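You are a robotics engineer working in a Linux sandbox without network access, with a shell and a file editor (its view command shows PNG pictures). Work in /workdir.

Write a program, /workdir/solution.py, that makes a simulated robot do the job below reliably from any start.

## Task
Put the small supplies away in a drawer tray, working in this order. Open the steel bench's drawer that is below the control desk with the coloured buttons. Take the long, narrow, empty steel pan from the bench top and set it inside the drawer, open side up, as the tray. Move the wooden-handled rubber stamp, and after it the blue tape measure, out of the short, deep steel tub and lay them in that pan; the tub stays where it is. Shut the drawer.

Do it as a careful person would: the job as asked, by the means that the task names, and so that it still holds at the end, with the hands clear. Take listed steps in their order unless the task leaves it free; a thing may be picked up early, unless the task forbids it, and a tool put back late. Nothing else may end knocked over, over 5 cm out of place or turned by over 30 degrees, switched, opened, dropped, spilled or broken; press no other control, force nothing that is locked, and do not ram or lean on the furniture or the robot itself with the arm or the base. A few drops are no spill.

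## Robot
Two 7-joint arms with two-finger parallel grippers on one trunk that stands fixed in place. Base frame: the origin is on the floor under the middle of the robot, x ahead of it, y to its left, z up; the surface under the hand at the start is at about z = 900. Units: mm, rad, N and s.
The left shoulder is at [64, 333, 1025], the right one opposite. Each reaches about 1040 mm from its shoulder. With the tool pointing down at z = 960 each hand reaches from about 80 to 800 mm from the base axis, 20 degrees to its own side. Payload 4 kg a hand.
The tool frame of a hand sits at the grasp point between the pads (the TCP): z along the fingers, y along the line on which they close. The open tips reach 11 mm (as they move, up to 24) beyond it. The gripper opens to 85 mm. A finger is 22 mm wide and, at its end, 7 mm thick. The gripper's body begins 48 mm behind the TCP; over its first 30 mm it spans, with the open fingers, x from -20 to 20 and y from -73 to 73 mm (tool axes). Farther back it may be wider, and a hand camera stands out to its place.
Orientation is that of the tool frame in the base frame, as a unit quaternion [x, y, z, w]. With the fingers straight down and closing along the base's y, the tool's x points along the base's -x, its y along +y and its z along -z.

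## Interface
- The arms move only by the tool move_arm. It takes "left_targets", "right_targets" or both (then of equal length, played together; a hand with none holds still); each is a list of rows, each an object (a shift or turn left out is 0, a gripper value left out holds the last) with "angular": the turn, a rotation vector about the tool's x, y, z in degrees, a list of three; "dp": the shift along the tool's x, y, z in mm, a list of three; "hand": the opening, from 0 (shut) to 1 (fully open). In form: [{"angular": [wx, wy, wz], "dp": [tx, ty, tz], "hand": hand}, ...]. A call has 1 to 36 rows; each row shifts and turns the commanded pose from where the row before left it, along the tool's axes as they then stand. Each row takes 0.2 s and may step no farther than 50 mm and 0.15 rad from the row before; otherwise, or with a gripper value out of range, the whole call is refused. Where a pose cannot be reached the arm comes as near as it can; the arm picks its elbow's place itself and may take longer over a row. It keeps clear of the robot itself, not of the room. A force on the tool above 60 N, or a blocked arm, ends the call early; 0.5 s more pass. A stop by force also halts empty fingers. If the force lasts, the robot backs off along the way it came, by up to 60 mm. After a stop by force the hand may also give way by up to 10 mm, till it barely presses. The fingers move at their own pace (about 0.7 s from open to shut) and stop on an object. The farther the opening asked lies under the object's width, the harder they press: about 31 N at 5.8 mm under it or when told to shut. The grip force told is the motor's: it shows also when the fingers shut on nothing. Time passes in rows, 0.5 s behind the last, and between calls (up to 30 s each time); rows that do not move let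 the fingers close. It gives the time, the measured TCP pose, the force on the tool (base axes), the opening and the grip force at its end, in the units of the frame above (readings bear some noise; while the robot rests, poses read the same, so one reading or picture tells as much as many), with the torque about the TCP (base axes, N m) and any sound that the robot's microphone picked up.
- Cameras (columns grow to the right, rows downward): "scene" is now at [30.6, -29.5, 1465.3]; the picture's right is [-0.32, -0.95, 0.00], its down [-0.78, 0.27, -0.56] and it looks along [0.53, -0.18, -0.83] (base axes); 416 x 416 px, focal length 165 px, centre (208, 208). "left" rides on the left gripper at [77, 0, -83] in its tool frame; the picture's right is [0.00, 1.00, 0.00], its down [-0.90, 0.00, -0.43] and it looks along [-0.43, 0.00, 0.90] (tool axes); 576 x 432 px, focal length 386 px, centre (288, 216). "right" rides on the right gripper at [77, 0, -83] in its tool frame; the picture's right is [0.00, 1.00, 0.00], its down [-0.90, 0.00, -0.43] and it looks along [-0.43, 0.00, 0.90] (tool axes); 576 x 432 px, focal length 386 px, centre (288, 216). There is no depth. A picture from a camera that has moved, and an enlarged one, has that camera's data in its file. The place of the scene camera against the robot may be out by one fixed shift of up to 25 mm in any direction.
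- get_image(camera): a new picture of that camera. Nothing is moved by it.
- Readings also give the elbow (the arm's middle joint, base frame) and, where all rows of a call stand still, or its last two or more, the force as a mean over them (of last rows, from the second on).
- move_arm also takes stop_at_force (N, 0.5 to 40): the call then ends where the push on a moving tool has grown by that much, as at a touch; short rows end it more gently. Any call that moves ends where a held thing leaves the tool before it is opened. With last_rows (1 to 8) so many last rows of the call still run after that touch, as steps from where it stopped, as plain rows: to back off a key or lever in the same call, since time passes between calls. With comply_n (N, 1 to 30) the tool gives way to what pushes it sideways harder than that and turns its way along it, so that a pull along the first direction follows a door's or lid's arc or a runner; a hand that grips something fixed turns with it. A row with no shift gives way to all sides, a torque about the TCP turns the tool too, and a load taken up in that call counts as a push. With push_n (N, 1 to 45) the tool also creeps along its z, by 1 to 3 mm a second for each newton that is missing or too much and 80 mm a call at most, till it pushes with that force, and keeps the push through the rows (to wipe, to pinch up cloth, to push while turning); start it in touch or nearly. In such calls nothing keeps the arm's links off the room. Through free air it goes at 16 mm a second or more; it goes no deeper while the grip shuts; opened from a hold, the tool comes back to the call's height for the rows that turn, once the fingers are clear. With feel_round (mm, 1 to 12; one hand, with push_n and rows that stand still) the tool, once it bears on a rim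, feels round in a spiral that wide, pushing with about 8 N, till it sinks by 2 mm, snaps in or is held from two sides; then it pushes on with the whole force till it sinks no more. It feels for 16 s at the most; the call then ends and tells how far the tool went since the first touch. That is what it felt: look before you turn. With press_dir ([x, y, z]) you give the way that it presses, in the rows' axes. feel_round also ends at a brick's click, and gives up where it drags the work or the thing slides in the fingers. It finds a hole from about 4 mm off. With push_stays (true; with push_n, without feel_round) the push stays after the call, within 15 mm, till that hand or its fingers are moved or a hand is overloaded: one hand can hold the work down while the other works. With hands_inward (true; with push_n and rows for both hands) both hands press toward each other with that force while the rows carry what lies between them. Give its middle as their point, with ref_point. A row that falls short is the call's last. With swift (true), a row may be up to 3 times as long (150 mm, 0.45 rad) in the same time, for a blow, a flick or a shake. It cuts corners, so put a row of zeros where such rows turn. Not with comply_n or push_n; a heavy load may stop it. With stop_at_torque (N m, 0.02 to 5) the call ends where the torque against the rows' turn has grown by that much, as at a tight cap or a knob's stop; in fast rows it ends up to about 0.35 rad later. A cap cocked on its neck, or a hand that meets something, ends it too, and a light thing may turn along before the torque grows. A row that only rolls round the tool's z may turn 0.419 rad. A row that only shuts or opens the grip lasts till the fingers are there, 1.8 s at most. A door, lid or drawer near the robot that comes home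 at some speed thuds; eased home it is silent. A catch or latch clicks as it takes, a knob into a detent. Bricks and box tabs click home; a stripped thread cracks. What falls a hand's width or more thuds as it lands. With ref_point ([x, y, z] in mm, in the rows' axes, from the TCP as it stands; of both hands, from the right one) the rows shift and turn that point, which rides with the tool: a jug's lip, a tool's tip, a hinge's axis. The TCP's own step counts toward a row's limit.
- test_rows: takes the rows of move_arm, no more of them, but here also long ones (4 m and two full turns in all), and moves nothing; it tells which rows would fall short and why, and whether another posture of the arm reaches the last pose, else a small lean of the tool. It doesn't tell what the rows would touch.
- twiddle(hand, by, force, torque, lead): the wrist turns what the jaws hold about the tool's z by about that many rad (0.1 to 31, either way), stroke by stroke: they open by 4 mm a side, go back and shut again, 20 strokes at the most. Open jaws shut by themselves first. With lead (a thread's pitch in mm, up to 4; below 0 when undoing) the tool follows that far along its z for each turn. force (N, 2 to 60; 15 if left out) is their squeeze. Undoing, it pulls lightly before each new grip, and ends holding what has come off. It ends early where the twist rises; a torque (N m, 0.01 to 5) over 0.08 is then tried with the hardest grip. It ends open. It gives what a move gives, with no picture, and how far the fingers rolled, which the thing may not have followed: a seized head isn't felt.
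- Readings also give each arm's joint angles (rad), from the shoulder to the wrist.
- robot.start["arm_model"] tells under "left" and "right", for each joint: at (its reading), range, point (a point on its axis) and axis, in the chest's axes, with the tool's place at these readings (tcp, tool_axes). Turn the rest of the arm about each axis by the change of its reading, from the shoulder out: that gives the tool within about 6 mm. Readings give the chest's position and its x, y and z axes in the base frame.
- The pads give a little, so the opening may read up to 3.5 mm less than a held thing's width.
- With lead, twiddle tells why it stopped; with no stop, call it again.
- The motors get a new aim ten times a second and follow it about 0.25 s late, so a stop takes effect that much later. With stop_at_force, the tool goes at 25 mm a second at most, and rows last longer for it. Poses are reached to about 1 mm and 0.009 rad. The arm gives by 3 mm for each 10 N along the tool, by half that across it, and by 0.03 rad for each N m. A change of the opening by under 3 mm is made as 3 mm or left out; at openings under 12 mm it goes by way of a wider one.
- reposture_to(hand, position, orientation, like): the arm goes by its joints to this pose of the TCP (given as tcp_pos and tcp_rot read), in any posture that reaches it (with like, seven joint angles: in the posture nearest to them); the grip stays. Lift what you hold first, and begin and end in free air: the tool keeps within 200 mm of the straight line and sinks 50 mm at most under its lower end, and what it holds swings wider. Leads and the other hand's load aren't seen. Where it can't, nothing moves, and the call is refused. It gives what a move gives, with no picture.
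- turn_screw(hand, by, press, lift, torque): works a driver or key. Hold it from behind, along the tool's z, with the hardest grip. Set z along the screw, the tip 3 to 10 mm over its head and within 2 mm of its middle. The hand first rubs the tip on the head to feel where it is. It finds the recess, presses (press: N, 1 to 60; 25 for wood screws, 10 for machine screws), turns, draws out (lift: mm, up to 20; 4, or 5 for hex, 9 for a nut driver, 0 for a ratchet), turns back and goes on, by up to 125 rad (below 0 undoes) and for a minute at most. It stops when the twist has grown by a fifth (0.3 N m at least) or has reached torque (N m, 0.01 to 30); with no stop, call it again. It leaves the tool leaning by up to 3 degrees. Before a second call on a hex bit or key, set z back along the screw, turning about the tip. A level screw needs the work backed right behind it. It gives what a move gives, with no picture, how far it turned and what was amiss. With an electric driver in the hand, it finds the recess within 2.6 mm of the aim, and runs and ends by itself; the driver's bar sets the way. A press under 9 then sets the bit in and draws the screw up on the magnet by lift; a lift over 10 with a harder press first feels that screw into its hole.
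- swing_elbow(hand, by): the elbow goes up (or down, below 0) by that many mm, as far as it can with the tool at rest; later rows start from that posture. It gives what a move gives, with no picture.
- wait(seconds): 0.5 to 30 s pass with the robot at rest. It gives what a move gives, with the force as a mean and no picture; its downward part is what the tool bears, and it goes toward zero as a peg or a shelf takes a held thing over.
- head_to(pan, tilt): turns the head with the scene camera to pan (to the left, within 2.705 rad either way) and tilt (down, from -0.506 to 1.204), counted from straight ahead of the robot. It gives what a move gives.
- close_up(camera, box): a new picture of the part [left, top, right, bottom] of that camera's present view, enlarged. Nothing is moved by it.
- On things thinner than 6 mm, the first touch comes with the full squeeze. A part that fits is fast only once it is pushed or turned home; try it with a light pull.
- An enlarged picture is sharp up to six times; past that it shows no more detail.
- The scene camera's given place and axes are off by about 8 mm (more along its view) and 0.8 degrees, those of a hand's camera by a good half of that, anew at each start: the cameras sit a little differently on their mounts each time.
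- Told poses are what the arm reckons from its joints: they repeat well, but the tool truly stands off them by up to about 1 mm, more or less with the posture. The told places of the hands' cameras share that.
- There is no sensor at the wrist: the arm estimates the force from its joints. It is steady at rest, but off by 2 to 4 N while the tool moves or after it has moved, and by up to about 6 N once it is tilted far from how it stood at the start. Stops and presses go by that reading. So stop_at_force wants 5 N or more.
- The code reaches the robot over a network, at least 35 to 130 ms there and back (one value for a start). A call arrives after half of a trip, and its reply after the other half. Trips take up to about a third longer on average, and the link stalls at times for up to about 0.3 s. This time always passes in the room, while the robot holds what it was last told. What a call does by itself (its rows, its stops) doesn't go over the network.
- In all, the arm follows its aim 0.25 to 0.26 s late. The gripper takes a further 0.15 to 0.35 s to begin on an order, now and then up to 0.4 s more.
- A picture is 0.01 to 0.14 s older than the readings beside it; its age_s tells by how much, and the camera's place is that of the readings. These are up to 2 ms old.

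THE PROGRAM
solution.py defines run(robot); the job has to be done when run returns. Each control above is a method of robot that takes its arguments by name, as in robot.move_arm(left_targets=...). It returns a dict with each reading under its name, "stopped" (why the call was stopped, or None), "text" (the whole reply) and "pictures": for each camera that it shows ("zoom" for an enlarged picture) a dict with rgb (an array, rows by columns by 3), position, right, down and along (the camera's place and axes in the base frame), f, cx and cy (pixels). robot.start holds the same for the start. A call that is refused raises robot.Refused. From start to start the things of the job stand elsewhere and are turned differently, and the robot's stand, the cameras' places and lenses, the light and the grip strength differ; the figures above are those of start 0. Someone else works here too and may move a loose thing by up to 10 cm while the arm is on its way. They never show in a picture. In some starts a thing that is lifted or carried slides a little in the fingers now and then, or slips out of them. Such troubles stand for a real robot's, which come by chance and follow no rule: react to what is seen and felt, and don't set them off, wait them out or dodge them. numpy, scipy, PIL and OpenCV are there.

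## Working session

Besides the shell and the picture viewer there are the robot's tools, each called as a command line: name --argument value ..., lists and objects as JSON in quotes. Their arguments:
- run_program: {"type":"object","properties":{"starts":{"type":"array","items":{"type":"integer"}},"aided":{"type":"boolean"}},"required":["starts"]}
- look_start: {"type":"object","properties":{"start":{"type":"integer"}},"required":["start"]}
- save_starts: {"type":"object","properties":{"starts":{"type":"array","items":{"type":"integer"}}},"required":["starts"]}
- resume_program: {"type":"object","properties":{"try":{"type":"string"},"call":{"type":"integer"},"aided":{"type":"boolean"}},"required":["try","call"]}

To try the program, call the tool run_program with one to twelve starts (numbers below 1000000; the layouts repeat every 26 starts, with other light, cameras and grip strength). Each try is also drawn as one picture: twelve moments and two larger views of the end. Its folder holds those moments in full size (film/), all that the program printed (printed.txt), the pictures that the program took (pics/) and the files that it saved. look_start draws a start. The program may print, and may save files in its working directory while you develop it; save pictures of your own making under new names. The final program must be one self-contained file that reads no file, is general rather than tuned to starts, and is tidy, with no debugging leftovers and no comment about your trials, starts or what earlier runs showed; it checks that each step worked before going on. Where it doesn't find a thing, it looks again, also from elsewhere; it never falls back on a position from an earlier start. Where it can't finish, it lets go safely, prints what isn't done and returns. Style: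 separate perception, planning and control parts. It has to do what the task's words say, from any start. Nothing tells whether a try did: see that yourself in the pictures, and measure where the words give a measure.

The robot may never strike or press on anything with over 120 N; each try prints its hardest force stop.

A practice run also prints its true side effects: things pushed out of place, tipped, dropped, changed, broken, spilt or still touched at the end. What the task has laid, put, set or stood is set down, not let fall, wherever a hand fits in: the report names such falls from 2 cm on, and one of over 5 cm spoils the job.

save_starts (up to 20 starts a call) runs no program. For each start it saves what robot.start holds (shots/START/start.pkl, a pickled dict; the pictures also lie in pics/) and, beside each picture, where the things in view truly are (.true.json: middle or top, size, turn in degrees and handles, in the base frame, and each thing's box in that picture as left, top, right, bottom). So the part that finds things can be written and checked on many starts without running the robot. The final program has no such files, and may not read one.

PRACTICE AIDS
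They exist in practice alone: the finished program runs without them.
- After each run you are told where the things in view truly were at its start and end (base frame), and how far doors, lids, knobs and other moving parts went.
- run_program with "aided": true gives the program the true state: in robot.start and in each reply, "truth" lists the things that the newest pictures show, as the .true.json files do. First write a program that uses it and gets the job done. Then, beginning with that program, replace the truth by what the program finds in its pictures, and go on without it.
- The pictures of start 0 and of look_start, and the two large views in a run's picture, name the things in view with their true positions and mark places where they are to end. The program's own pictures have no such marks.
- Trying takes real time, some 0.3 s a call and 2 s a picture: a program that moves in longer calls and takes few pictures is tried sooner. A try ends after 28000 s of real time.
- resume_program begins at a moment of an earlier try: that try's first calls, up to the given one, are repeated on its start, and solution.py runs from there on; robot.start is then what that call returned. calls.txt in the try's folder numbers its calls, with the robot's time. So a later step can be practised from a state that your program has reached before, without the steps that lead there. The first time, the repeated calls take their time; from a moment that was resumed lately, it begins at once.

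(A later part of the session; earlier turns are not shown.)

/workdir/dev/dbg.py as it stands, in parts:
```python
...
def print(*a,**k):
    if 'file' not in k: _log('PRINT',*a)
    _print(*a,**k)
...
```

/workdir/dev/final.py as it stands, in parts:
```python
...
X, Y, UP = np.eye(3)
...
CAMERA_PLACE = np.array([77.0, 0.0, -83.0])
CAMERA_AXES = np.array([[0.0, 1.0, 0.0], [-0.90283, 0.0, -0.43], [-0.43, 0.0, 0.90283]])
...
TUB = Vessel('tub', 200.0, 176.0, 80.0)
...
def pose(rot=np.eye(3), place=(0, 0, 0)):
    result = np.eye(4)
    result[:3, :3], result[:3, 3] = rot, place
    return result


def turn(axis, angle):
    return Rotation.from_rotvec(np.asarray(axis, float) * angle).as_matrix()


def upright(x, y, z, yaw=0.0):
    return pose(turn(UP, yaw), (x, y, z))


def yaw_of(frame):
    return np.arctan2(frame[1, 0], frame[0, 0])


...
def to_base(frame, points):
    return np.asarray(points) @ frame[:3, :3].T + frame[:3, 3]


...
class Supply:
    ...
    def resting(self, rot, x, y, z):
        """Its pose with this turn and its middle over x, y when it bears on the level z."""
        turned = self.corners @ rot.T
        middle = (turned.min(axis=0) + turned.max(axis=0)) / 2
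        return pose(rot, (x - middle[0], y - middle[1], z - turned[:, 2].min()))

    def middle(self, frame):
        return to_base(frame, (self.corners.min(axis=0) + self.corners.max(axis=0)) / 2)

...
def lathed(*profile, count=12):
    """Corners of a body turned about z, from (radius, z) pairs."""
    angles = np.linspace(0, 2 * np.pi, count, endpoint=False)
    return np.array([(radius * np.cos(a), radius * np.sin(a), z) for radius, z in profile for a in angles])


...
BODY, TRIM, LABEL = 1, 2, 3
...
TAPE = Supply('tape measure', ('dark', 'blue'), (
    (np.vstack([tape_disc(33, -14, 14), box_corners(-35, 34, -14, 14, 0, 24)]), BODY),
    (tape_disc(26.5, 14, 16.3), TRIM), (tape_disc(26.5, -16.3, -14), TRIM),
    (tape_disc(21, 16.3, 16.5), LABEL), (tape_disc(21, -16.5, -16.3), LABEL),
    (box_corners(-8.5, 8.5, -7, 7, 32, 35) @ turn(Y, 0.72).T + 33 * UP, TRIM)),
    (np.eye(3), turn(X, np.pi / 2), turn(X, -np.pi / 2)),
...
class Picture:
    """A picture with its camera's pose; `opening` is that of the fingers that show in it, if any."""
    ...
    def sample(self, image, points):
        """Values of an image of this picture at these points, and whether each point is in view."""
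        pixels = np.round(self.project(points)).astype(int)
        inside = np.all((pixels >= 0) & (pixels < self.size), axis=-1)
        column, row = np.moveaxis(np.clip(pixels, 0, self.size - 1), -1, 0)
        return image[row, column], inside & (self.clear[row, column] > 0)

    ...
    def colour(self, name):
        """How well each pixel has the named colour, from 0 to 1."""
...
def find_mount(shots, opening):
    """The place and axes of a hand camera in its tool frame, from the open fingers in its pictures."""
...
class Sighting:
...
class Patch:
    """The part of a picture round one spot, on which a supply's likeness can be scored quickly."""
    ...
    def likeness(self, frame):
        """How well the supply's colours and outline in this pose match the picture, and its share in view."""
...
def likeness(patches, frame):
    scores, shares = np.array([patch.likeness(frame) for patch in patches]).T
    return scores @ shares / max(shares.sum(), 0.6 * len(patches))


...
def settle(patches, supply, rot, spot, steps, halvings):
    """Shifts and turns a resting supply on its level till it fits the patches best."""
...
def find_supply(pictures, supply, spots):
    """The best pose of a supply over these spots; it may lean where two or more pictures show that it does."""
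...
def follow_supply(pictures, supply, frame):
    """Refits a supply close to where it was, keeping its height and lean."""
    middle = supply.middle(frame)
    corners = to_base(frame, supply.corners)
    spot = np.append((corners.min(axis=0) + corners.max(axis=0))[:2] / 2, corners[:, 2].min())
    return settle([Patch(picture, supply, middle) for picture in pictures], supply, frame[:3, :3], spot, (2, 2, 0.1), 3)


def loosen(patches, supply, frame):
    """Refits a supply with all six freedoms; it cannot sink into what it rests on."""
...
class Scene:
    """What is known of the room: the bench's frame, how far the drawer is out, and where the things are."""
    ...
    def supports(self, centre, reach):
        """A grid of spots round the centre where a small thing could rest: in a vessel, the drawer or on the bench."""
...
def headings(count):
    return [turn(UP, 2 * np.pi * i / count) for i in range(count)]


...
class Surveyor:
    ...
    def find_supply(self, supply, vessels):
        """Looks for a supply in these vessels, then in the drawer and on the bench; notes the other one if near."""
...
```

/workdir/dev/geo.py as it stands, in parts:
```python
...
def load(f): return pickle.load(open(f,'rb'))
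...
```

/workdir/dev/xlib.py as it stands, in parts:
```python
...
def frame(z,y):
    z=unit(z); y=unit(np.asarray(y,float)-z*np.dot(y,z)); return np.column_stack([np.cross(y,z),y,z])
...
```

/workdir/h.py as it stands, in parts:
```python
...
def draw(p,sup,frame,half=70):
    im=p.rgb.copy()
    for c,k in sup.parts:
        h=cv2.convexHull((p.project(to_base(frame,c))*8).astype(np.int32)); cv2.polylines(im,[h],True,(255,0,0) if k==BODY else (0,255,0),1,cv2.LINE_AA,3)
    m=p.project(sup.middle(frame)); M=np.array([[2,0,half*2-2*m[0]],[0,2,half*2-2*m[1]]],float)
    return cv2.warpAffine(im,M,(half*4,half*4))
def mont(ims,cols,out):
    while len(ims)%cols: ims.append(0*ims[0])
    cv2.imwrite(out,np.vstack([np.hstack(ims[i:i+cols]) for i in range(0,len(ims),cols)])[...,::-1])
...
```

View /workdir/view_a.png

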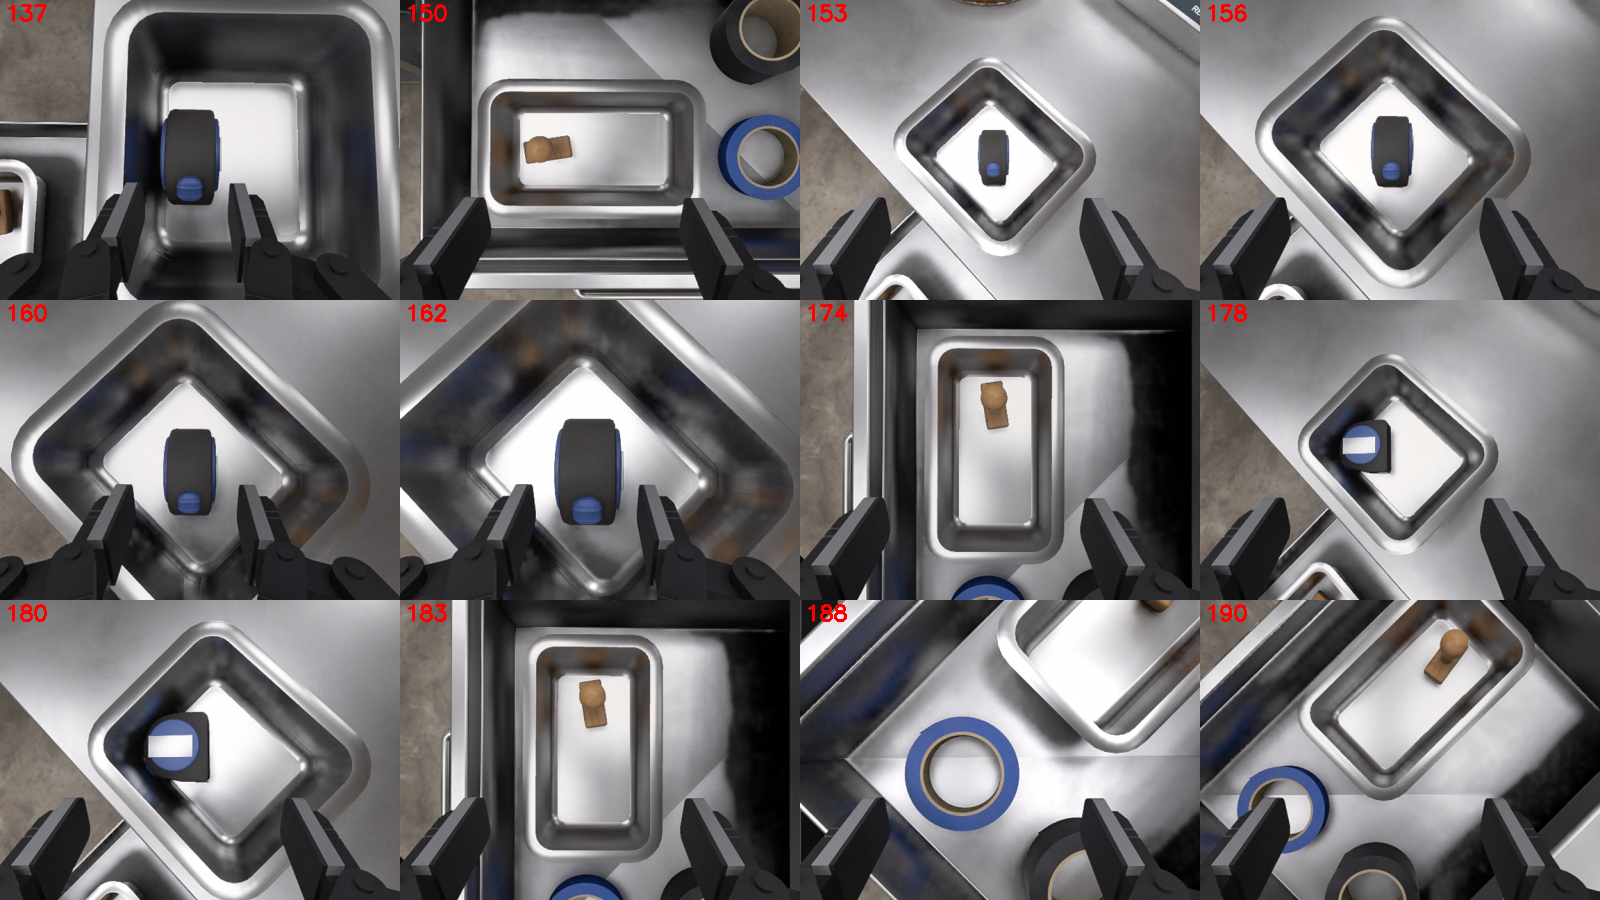

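run_program --starts '[5212,5202]' --aided true

```text
start 5212: the program ran to its end; ended at 367 s after 170 calls; force stops 0; side effects: none; picture: runs/031_start5212/film.png
truly, at the start (base frame, mm): stationery drawer middle [697.0, -245.0, 771.0], slid to 0.0 (shut 0.0, open 380.0); small steel pan middle [700.0, -303.0, 932.0], turned 137.0 degrees; rubber stamp middle [838.0, -103.0, 943.0], turned -135.0 degrees; small pan top [700.0, -303.0, 904.0], turned 137.0 degrees; tape measure middle [788.0, -53.0, 937.0], turned -135.0 degrees; front flap of the packing case middle [539.0, -617.0, 1141.0], turned to 100.0 degrees (shut 0.0, open 125.0)
truly, at the end (base frame, mm): stationery drawer middle [697.0, -245.0, 771.0], slid to -0.0 (shut 0.0, open 380.0); small steel pan middle [736.0, -184.0, 767.0], turned -135.0 degrees; rubber stamp middle [777.0, -142.0, 778.0], turned -131.0 degrees; tape measure middle [700.0, -223.0, 772.0], turned 135.0 degrees; front flap of the packing case middle [539.0, -617.0, 1141.0], turned to 100.0 degrees (shut 0.0, open 125.0)
truly, parts that move: stationery drawer slides from 0 (shut) to 380 (open) mm: 0 at the start, 0 to 329.5 on the way, -0 at the end; front flap of the packing case turns from 0 (shut) to 125 (open) degrees: 100 at the start, 100 to 100 on the way, 100 at the end; right flap of the packing case turns from 0 (shut) to 125 (open) degrees: 100 at the start, 100 to 100 on the way, 100 at the end; left flap of the packing case turns from 0 (shut) to 125 (open) degrees: 100 at the start, 100 to 100 on the way, 100 at the end; emergency stop slides from 0 (shut) to 9 (open) mm: 0 at the start, 0 to 0 on the way, 0 at the end; count zero button slides from 0 (shut) to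 5 (open) mm: -0 at the start, -0 to -0 on the way, -0 at the end; jog button slides from 0 (shut) to 5 (open) mm: -0 at the start, -0 to -0 on the way, -0 at the end; reset button slides from 0 (shut) to 5 (open) mm: -0 at the start, -0 to -0 on the way, -0 at the end
wall 462s cpu 73s pics 32

start 5202: the program ran to its end; ended at 362 s after 167 calls; force stops 0; side effects: none; picture: runs/031_start5202/film.png
truly, at the start (base frame, mm): stationery drawer middle [662.0, -209.0, 771.0], slid to 0.0 (shut 0.0, open 380.0); small steel pan middle [612.0, -254.0, 932.0], turned -153.0 degrees; rubber stamp middle [803.0, -67.0, 943.0], turned -135.0 degrees; small pan top [612.0, -254.0, 904.0], turned -153.0 degrees; tape measure middle [753.0, -17.0, 937.0], turned -135.0 degrees; front flap of the packing case middle [504.0, -582.0, 1141.0], turned to 100.0 degrees (shut 0.0, open 125.0)
truly, at the end (base frame, mm): stationery drawer middle [662.0, -209.0, 771.0], slid to -0.0 (shut 0.0, open 380.0); small steel pan middle [702.0, -151.0, 767.0], turned -135.0 degrees; rubber stamp middle [743.0, -109.0, 778.0], turned -131.0 degrees; tape measure middle [666.0, -187.0, 772.0], turned -136.0 degrees; front flap of the packing case middle [504.0, -582.0, 1141.0], turned to 100.0 degrees (shut 0.0, open 125.0); right flap of the packing case middle [504.0, -818.0, 1137.0], turned to 100.0 degrees (shut 0.0, open 125.0)
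truly, parts that move: stationery drawer slides from 0 (shut) to 380 (open) mm: 0 at the start, 0 to 283.8 on the way, -0 at the end; front flap of the packing case turns from 0 (shut) to 125 (open) degrees: 100 at the start, 100 to 100 on the way, 100 at the end; right flap of the packing case turns from 0 (shut) to 125 (open) degrees: 100 at the start, 100 to 100 on the way, 100 at the end; left flap of the packing case turns from 0 (shut) to 125 (open) degrees: 100 at the start, 100 to 100 on the way, 100 at the end; emergency stop slides from 0 (shut) to 9 (open) mm: 0 at the start, 0 to 0 on the way, 0 at the end; count zero button slides from 0 (shut) to 5 (open) mm: -0 at the start, -0 to -0 on the way, -0 at the end; jog button slides from 0 (shut) to 5 (open) mm: -0 at the start, -0 to -0 on the way, -0 at the end; mode switch turns from 0 (shut) to 100 (open) degrees: -0 at the start, -0 to -0 on the way, -0 at the end
wall 468s cpu 78s pics 33
```

```bash
cd /workdir && cat dev/drop.py dev/post.py; cat runs/030_start5212/pics/180_right.json; sed -n '/^def finger_parts/,/^# ---- The control desk/p' dev/p1_perception.py
```

```text
# ---------------- development only: lets each thing fall once early in its lift
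_DROP={'todo':{PAN,STAMP,TAPE},'armed':None}
_pick=Job.pick
def pick(self,side,thing,stroke):
    _pick(self,side,thing,stroke)
    if thing in _DROP['todo']: _DROP['todo'].remove(thing); _DROP['armed']=thing
Job.pick=pick
_move=Arms.move
def move(self,side,*targets,**k):
    if _DROP['armed'] is None: return _move(self,side,*targets,**k)
    thing,_DROP['armed']=_DROP['armed'],None
    a=self.aims[side]; rng=np.random.default_rng(int(abs(a[0,3])*1000)); rise=rng.uniform(28,48)
    P=between(a[None],targets[0][None],2,1)[:,0]; p=P[np.abs(P[:,2,3]-a[2,3]-rise).argmin()]
    _move(self,side,p,step=12); _log('DROP',thing.name,round(rise))
    self.grip(side,min(self.width(side)+(14 if thing is PAN else 7),85))
    _move(self,side,shifted(p,(45 if thing is PAN else 22)*UP),step=12); self.grip(side,0)
    return False
Arms.move=move
def posture(x,K,h,poses,seed=0):
    k=K[h]; q0=np.array(x.last[h+'_joint angles']); rng=np.random.default_rng(seed)
    q,ok=k.solve(rng.uniform(k.low,k.high,(600,7)),*poses[0],margin=0.1); q=q[ok]; s=q.copy(); m=np.minimum(q-k.low,k.high-q).min(1); el=k.forward(q)[2][:,3,2]
    for (p0,R0),(p,R) in zip(poses,poses[1:]):
        rv=Rot.from_matrix(R0.T@R).as_rotvec()
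        for t in np.linspace(0,1,12)[1:]:
            q,ok=k.solve(q,p0+t*(p-p0),R0@Rot.from_rotvec(rv*t).as_matrix(),rounds=8)
            q,s,m,el=q[ok],s[ok],m[ok],el[ok]; m=np.minimum(m,np.minimum(q-k.low,k.high-q).min(1)); el=np.minimum(el,k.forward(q)[2][:,3,2])
    c=np.abs(s-q0).sum(1)*0.2-3*np.minimum(m,0.4)-el/100; i=c.argmin(); print('posture',s[i].round(2),m[i],el[i])
    r=x.note(x.r.reposture_to(hand=h,position=list(map(float,poses[0][0])),orientation=Rot.from_matrix(poses[0][1]).as_quat().tolist(),like=s[i].tolist()))
    print('  ->',r[h+'_joint angles'],r[h+'_tcp_pos'],r['t'],r['stopped'])
{"position": [795.0, -73.6, 1203.1], "right": [-0.0007, -0.9953, -0.0963], "down": [-0.9958, 0.0094, -0.091], "along": [0.0914, 0.0959, -0.9912], "f": 386.1, "cx": 288.0, "cy": 216.0, "age_s": 0.038}def finger_parts(opening):
    """Convex pieces that cover one finger in the tool frame, a little oversize."""
    inner, tip = opening / 2 - 1.5, fingertip(opening)
    return (box_corners(-12.5, 12.5, inner, inner + 15, tip - 45, tip + 1),
            box_corners(-21, 21, inner - 4, inner + 38, tip - 62, tip - 34))


# ---- The hand cameras' mounts

# Edges of a fully open finger pad in the tool frame, with the number of points to use on each.
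PAD_EDGES = (((-10.94, 42.32, 4.07), (-10.67, 42.18, -14.92), 12), ((6.93, 42.21, 10.01), (-6.02, 42.06, 9.74), 8),
             ((10.92, 43.70, 5.07), (11.13, 43.57, -24.75), 16), ((10.90, 48.79, 4.00), (11.03, 48.70, -24.96), 16),
             ((10.73, 44.53, -26.78), (10.55, 48.38, -26.66), 5), ((9.39, 43.58, 8.71), (8.98, 48.01, 9.50), 6))


def find_mount(shots, opening):
    """The place and axes of a hand camera in its tool frame, from the open fingers in its pictures."""
    points, tangents = [], []
    for side, (first, last, count) in product((-1, 1), PAD_EDGES):
        line = (np.linspace(first, last, count) + Y * (opening - WIDEST) / 2) * [1, side, 1]
        points.append(line)
        tangents.append(np.tile(unit(line[-1] - line[0]), (count, 1)))
    points, tangents = np.vstack(points), np.vstack(tangents)
    views = [Picture(shot, CAMERA_PLACE, CAMERA_AXES) for shot in shots]
    camera = views[0]
    normals = (camera.project(points + tangents) - camera.project(points))[:, ::-1] * [1, -1]
    normals /= np.linalg.norm(normals, axis=1, keepdims=True)

    def contrast(pixels):
        across = (sum(map_coordinates(view.slope[..., i], [pixels[..., 1], pixels[..., 0]], order=1) * normals[:, i]
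                      for i in (0, 1)) for view in views)
        return np.mean([np.abs(values) for values in across], axis=0)

    def pixels_for(error):
        camera.place, camera.axes = CAMERA_PLACE + error[:3], turn(error[3:], 1).T @ CAMERA_AXES
        return camera.project(points)

    shifts = np.array(list(product(np.arange(-13, 13.1, 0.8), np.arange(-10, 10.1, 0.8), np.arange(-18, 18.1, 1.0))))
    best = np.sqrt(contrast(camera.project(points - shifts[:, None]))).mean(axis=1).argmax()
    error, spread = np.concatenate([shifts[best], np.zeros(3)]), np.array([4, 3, 5, 0.006, 0.006, 0.006])
    for reach in (3.5, 3.0, 2.5, 2.5):
        offsets = np.arange(-reach, reach + 0.01, 0.25)[:, None, None]
        strength = contrast(pixels_for(error) + offsets * normals)
        strength -= strength.min(axis=0)
        weights = (strength / (strength.max(axis=0) + 1e-6)) ** 6 + 1e-9
        found = pixels_for(error) + normals * (weights[..., None] * offsets).sum(axis=0) / weights.sum(axis=0)[:, None]
        trust = np.minimum(strength.max(axis=0) / 2.5, 1) / 0.6
        error = least_squares(lambda e: np.append(trust * ((pixels_for(e) - found) * normals).sum(axis=1), e / spread),
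                              error, loss='soft_l1', x_scale=spread).x
    pixels_for(error)
    return camera.place, camera.axes


# ---- The control desk
```

```bash
cd /workdir && mkdir -p keep && cp -r runs/030_start5212/pics keep/5212 && cat > h2.py <<'E'
exec(open('h.py').read())
import json
def shot(d,name):
    s=json.load(open(f'{d}/{name}.json')); s['rgb']=cv2.imread(f'{d}/{name}.png')[...,::-1]; return s
_M={}
def rawpic(d,n,side='right',opening=85):
    if (d,side) not in _M: _M[d,side]=find_mount([shot(d,'000_'+side)],85.1)
    s=shot(d,f'{n:03d}_{side}'); told=np.column_stack([s['right'],s['down'],s['along']]); R=Rotation.from_matrix(told@CAMERA_AXES).as_matrix()
    tool=pose(R,np.array(s['position'])-R@CAMERA_PLACE); place,axes=_M[d,side]
    return Picture(s,to_base(tool,place),axes@R.T,tool,opening)
E
cat > t20.py <<'E'
exec(open('h2.py').read())
d='keep/5212'; sc=Scene(upright(697-0,-245,0)); 
b=upright(813,-78,0,np.radians(45)); sc.bench=b@pose(place=(-201,154,0)); sc.opening=330; sc.places[TUB]=upright(813,-78,900,np.radians(45))
P=[rawpic(d,n) for n in (178,180)]; ims=[]
spots=sc.supports(sc.places[TUB][:3,3],120)
for pics in ([P[0]],[P[1]],P):
    r=find_supply(pics,TAPE,spots); print(len(pics),round(r.score,2),TAPE.middle(r.frame).round(1),r.frame[2,:3].round(2),np.degrees(yaw_of(r.frame)).round()); ims.append(draw(pics[-1],TAPE,r.frame))
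best=max((follow_supply(P,TAPE,TAPE.resting(turn(UP,y)@rest,825,-29,904)) for y in np.arange(8)*np.pi/4 for rest in TAPE.rests[1:]),key=lambda r:r.score)
print('at truth',round(best.score,2),TAPE.middle(best.frame).round(1),best.frame[2,:3].round(2),np.degrees(yaw_of(best.frame)).round()); ims.append(draw(P[1],TAPE,best.frame))
for p in P:
    pa=Patch(p,TAPE,TAPE.middle(best.frame)); print(pa.likeness(best.frame))
    for c in pa.colours: ims.append(cv2.resize(np.dstack([(c*255).astype(np.uint8)]*3),(280,280)))
mont(ims,4,'view_a.png')
E
python3 t20.py
```

```text
1 0.42 [820.5 -47.5 937. ] [0. 0. 1.] 2.0
1 0.42 [801.5 -19.5 768. ] [0. 0. 1.] 84.0
2 0.37 [834.   16.5 933. ] [0. 0. 1.] -48.0
at truth 0.58 [821.  -29.6 920.5] [ 0. -1.  0.] 1.0
(np.float32(0.57823706), np.float64(1.0))
(np.float32(0.5683023), np.float64(1.0))
```

View /workdir/view_a.png

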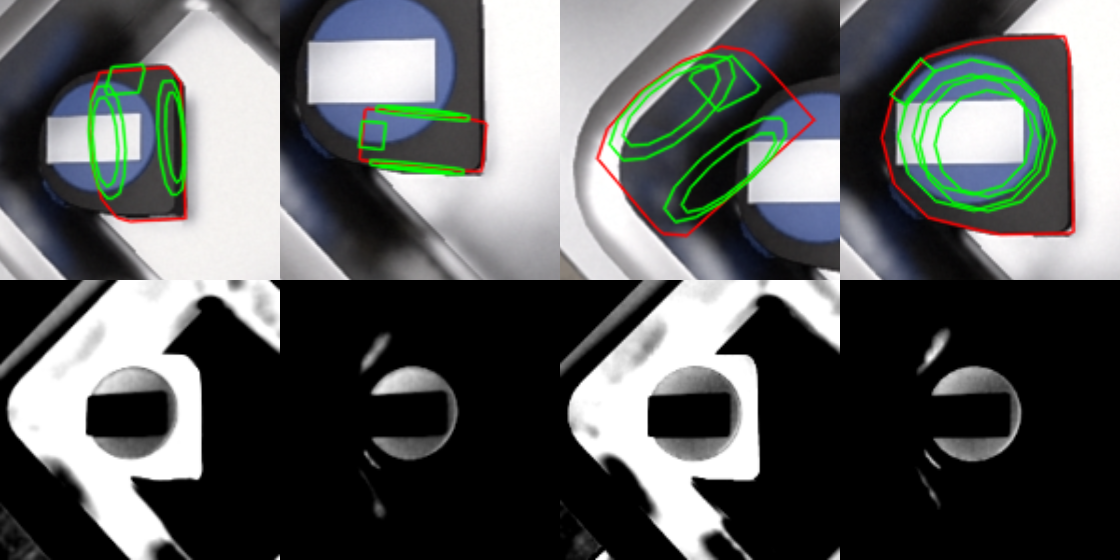

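```bash
cd /workdir && cat > t21.py <<'E'
exec(open('h2.py').read())
# test set: logged searches in which the supply truly was over the searched spots
cases=[]
for run in sorted(glob.glob('runs/0*')):
    if run<'runs/017': continue
    try: fits=pickle.load(open(run+'/fits.pkl','rb'))
    except Exception: continue
    for f in fits:
        if f[0] not in SUP: continue
        sup,nm=SUP[f[0]]; t=pickle.load(open(f'{run}/p{f[1][-1]:02d}.pkl','rb'))['truth'].get(nm)
        if not t or not len(f[2]): continue
        c=np.array(t['centre']); d=np.linalg.norm(f[2][:,:2]-c[:2],axis=1)+100*(np.abs(f[2][:,2]+25-c[2])>40)
        present=d.min()<6; err=np.linalg.norm(sup.middle(f[3])-c)
        cases.append(dict(run=run,name=f[0],pics=f[1],spots=f[2],centre=c,tilt=t['tilt'],present=present,score=f[4],err=err))
pickle.dump(cases,open('v/cases.pkl','wb'))
print(len(cases),sum(c['present'] for c in cases))
for c in cases:
    if c['present'] and (c['tilt']>8 or c['err']>8 or c['score']<0.5) or (not c['present'] and c['score']>0.42): print(c['run'][5:],c['name'][:5],c['pics'],c['centre'],c['tilt'],c['present'],f"{c['score']:.2f} {c['err']:.0f}")
E
python3 t21.py
```

```text
942 772
017_start11 tape  [19] [824. -88. 937.] 1 True 0.47 23
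017_start12 tape  [20] [788. -53. 937.] 1 True 0.49 21
017_start13 tape  [20, 21] [824. -88. 937.] 1 False 0.44 432
017_start16 tape  [17, 18] [753. -88. 937.] 1 False 0.43 431
017_start17 tape  [21] [753. -88. 937.] 1 True 0.46 23
017_start18 tape  [18, 19] [788. -53. 937.] 1 False 0.51 477
017_start6 tape  [21, 22] [548. 223. 937.] 1 True 0.44 25
017_start7 tape  [17, 18] [824. -88. 937.] 1 False 0.44 447
017_start7 tape  [19] [824. -88. 937.] 1 True 0.48 21
018_start22 tape  [23] [753. -17. 937.] 1 True 0.47 175
018_start25 stamp [20, 21] [551.  23. 778.] 0 True 0.77 19
018_start30 tape  [17, 18] [788. -53. 937.] 1 False 0.43 412
019_start46 tape  [27, 28] [613. 226. 937.] 1 False 0.43 377
021_start32 tape  [31] [536. 242. 920.] 90 True 0.51 3
021_start32 tape  [31, 32] [536. 242. 920.] 90 True 0.61 2
021_start32 tape  [34] [536. 242. 920.] 90 True 0.51 2
021_start32 tape  [34, 35] [536. 242. 920.] 90 True 0.61 2
021_start32 tape  [37] [536. 242. 920.] 90 True 0.50 3
021_start32 tape  [37, 38] [536. 242. 920.] 90 True 0.60 3
021_start32 tape  [40] [536. 242. 920.] 90 True 0.41 23
021_start32 tape  [40, 41] [536. 242. 920.] 90 True 0.60 2
021_start32 tape  [43] [536. 242. 920.] 90 True 0.50 2
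021_start32 tape  [43, 44] [536. 242. 920.] 90 True 0.60 2
021_start32 tape  [46] [536. 242. 920.] 90 True 0.43 60
021_start32 tape  [46, 47] [536. 242. 920.] 90 True 0.62 2
021_start38 tape  [23, 24] [788. -53. 937.] 1 False 0.42 439
021_start48 stamp [21] [825. -36. 920.] 89 True 0.49 32
021_start48 stamp [21, 22] [825. -36. 920.] 89 True 0.48 32
021_start48 stamp [22] [825. -36. 920.] 89 True 0.68 4
021_start48 stamp [24] [825. -36. 920.] 89 True 0.48 33
021_start48 stamp [24, 25] [825. -36. 920.] 89 True 0.47 33
021_start48 stamp [25] [825. -36. 920.] 89 True 0.49 30
021_start48 stamp [27] [825. -36. 920.] 89 True 0.48 35
021_start48 stamp [27, 28] [825. -36. 920.] 89 True 0.48 34
021_start48 stamp [28] [825. -36. 920.] 89 True 0.49 34
021_start48 stamp [30] [825. -36. 920.] 89 True 0.48 33
021_start48 stamp [30, 31] [825. -36. 920.] 89 True 0.47 32
021_start48 stamp [31] [825. -36. 920.] 89 True 0.68 3
021_start48 stamp [33] [825. -36. 920.] 89 True 0.48 33
021_start48 stamp [33, 34] [825. -36. 920.] 89 True 0.47 33
021_start48 stamp [34] [825. -36. 920.] 89 True 0.49 30
021_start48 stamp [36] [825. -36. 920.] 89 True 0.48 32
021_start48 stamp [36, 37] [825. -36. 920.] 89 True 0.47 32
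021_start48 stamp [37] [825. -36. 920.] 89 True 0.49 30
021_start57 stamp [18] [789. -73. 920.] 89 True 0.54 35
021_start57 stamp [18, 19] [789. -73. 920.] 89 True 0.58 1
021_start57 stamp [21] [789. -73. 920.] 89 True 0.54 36
021_start57 stamp [21, 22] [789. -73. 920.] 89 True 0.59 2
021_start57 stamp [24] [789. -73. 920.] 89 True 0.53 34
021_start57 stamp [24, 25] [789. -73. 920.] 89 True 0.58 0
021_start57 stamp [27] [789. -73. 920.] 89 True 0.53 36
021_start57 stamp [27, 28] [789. -73. 920.] 89 True 0.50 35
021_start57 stamp [30] [789. -73. 920.] 89 True 0.53 35
021_start57 stamp [30, 31] [789. -73. 920.] 89 True 0.65 9
021_start57 stamp [33] [789. -73. 920.] 89 True 0.61 5
021_start57 stamp [33, 34] [789. -73. 920.] 89 True 0.65 10
029_start23 stamp [13, 14] [ 803. -138.  943.] 0 True 0.71 15
029_start2624 tape  [17, 18] [ 788. -124.  937.] 1 False 0.42 421
```

```bash
cd /workdir && cat > t22.py <<'E'
exec(open('h2.py').read())
cv2.setNumThreads(1)
import os
if os.path.exists(sys.argv[1]): exec(open(sys.argv[1]).read())
cases=pickle.load(open('v/cases.pkl','rb')); rng=np.random.default_rng(0)
hard=[c for c in cases if c['present'] and (c['tilt']>8 or c['err']>8 or c['score']<0.5)]
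b=upright(813,-78,0,np.radians(45)); sc=Scene(b@pose(place=(-201,154,0)),330); sc.places[TUB]=upright(813,-78,900,np.radians(45))
hard+=[dict(run='keep/5212',name='tape measure',pics=p,spots=sc.supports((813,-78,0),120),centre=np.array([823,-29,920]),tilt=90,present=True,score=0.4,err=30) for p in ([178],[180],[178,180])]
easy=[c for c in cases if c['present'] and not any(c is h for h in hard)]; absent=sorted([c for c in cases if not c['present']],key=lambda c:-c['score'])
sets=dict(hard=hard,easy=[easy[i] for i in rng.permutation(len(easy))[:int(os.environ.get('N',60))]],absent=absent[:int(os.environ.get('A',25))])
for k in sys.argv[2:]:
    out=[]; t0=time.process_time()
    for c in sets[k]:
        sup=SUP[c['name']][0]; P=[(rawpic if 'keep' in c['run'] else pic)(c['run'],n) for n in c['pics']]
        r=find_supply(P,sup,c['spots'].astype(float)); e=np.linalg.norm(sup.middle(r.frame)-c['centre']); out.append((r.score,e))
        if k!='absent' and (e>6 or r.score<0.5): print('  ',c['run'][5:],c['name'][:5],c['pics'],c['tilt'],f"{c['score']:.2f} {c['err']:.0f} -> {r.score:.2f} {e:.0f}",flush=True)
    o=np.array(out); print(k,len(o),'good',(o[:,1]<6).sum(),'scores',np.percentile(o[:,0],[0,10,50,90,100]).round(2),f'{(time.process_time()-t0)/len(o):.1f}s',flush=True)
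E
cat > e5.py <<'E'
def rough_poses(pictures, supply, spots):
    """Resting poses (turn and spot) of a supply that its colours make likely: a few spots for each turn."""
    def evidence(colour, points):
        values, seen = np.array([picture.sample(picture.colour(colour), points) for picture in pictures]).swapaxes(0, 1)
        return np.where(seen.any(axis=0), np.where(seen, values, 1).min(axis=0), 0)

    probes = np.array(list(product((-20, 0, 20), (-20, 0, 20), (12, 30, 60))))
    promise = evidence(supply.colours[-1], spots[:, None] + probes).max(axis=1)
    spots = spots[promise > 0.25]
    solid = [corners for corners, kind in supply.parts if kind == BODY]
    core = np.vstack([0.6 * corners[::max(len(corners) // 8, 1)] + 0.4 * corners.mean(axis=0) for corners in solid])
    trim = [0.8 * corners[::2] + 0.2 * corners.mean(axis=0) for corners, kind in supply.parts if kind == TRIM]
    for rest, heading in product(supply.rests, headings(16)) if len(spots) else ():
        frame = supply.resting(heading @ rest, 0, 0, 0)
        shape = to_base(frame, supply.corners)
        outward = lathed((1, 0))
        fence = shape[(shape @ outward.T).argmax(axis=0)] + 14 * outward
        score = (evidence(supply.colours[0], spots[:, None] + to_base(frame, core)).mean(axis=1)
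                 - 0.7 * evidence(supply.colours[0], spots[:, None] + fence).mean(axis=1))
        for corners in trim:
            score += 0.6 * evidence(supply.colours[1], spots[:, None] + to_base(frame, corners)).mean(axis=1)
        for _ in range(14):
            spot = spots[score.argmax()]
            score[np.linalg.norm(spots - spot, axis=1) < 8] = -np.inf
            yield heading @ rest, spot


def find_supply(pictures, supply, spots):
    """The best pose of a supply over these spots; it may lean where two or more pictures show that it does."""
    @cache
    def patches_round(cell):
        return [Patch(picture, supply, 30 * (cell + UP)) for picture in pictures]

    guesses = [(patches_round(tuple(np.round(spot / 30))), rot, spot) for rot, spot in rough_poses(pictures, supply, spots)]
    guesses.sort(key=lambda guess: -likeness(guess[0], supply.resting(guess[1], *guess[2])))
    fits = [(settle(patches, supply, rot, spot, (4, 4, 0.2), 2), patches) for patches, rot, spot in guesses[:40]]
    if not fits:
        return Sighting(np.eye(4), 0.0)
    fits = sorted(fits, key=lambda fit: -fit[0].score)[:3]
    best = max((follow_supply(pictures, supply, fit.frame) for fit, _ in fits), key=lambda fit: fit.score)
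    if len(pictures) > 1:
        free = max((loosen(patches, supply, fit.frame) for fit, patches in fits), key=lambda fit: fit.score)
        if free.score > best.score + 0.07:
            return free
    return best
E
(timeout 560 python3 t22.py e5.py hard absent > v/a.txt & timeout 560 python3 t22.py none hard > v/b.txt; timeout 300 python3 t22.py e5.py easy > v/c.txt;  wait); cat v/a.txt v/c.txt; echo OLD; tail -1 v/b.txt
```

```text
   021_start57 stamp [18] 89 0.54 35 -> 0.54 35
   021_start57 stamp [24] 89 0.53 34 -> 0.53 35
   021_start57 stamp [27] 89 0.53 36 -> 0.53 35
   021_start57 stamp [30] 89 0.53 35 -> 0.53 35
hard 53 good 49 scores [0.53 0.55 0.6  0.67 0.71] 1.6s
absent 25 good 0 scores [0.26 0.27 0.3  0.42 0.43] 1.9s
easy 60 good 60 scores [0.58 0.63 0.7  0.73 0.74] 1.7s
OLD
hard 53 good 17 scores [0.37 0.42 0.49 0.65 0.71] 1.6s
```

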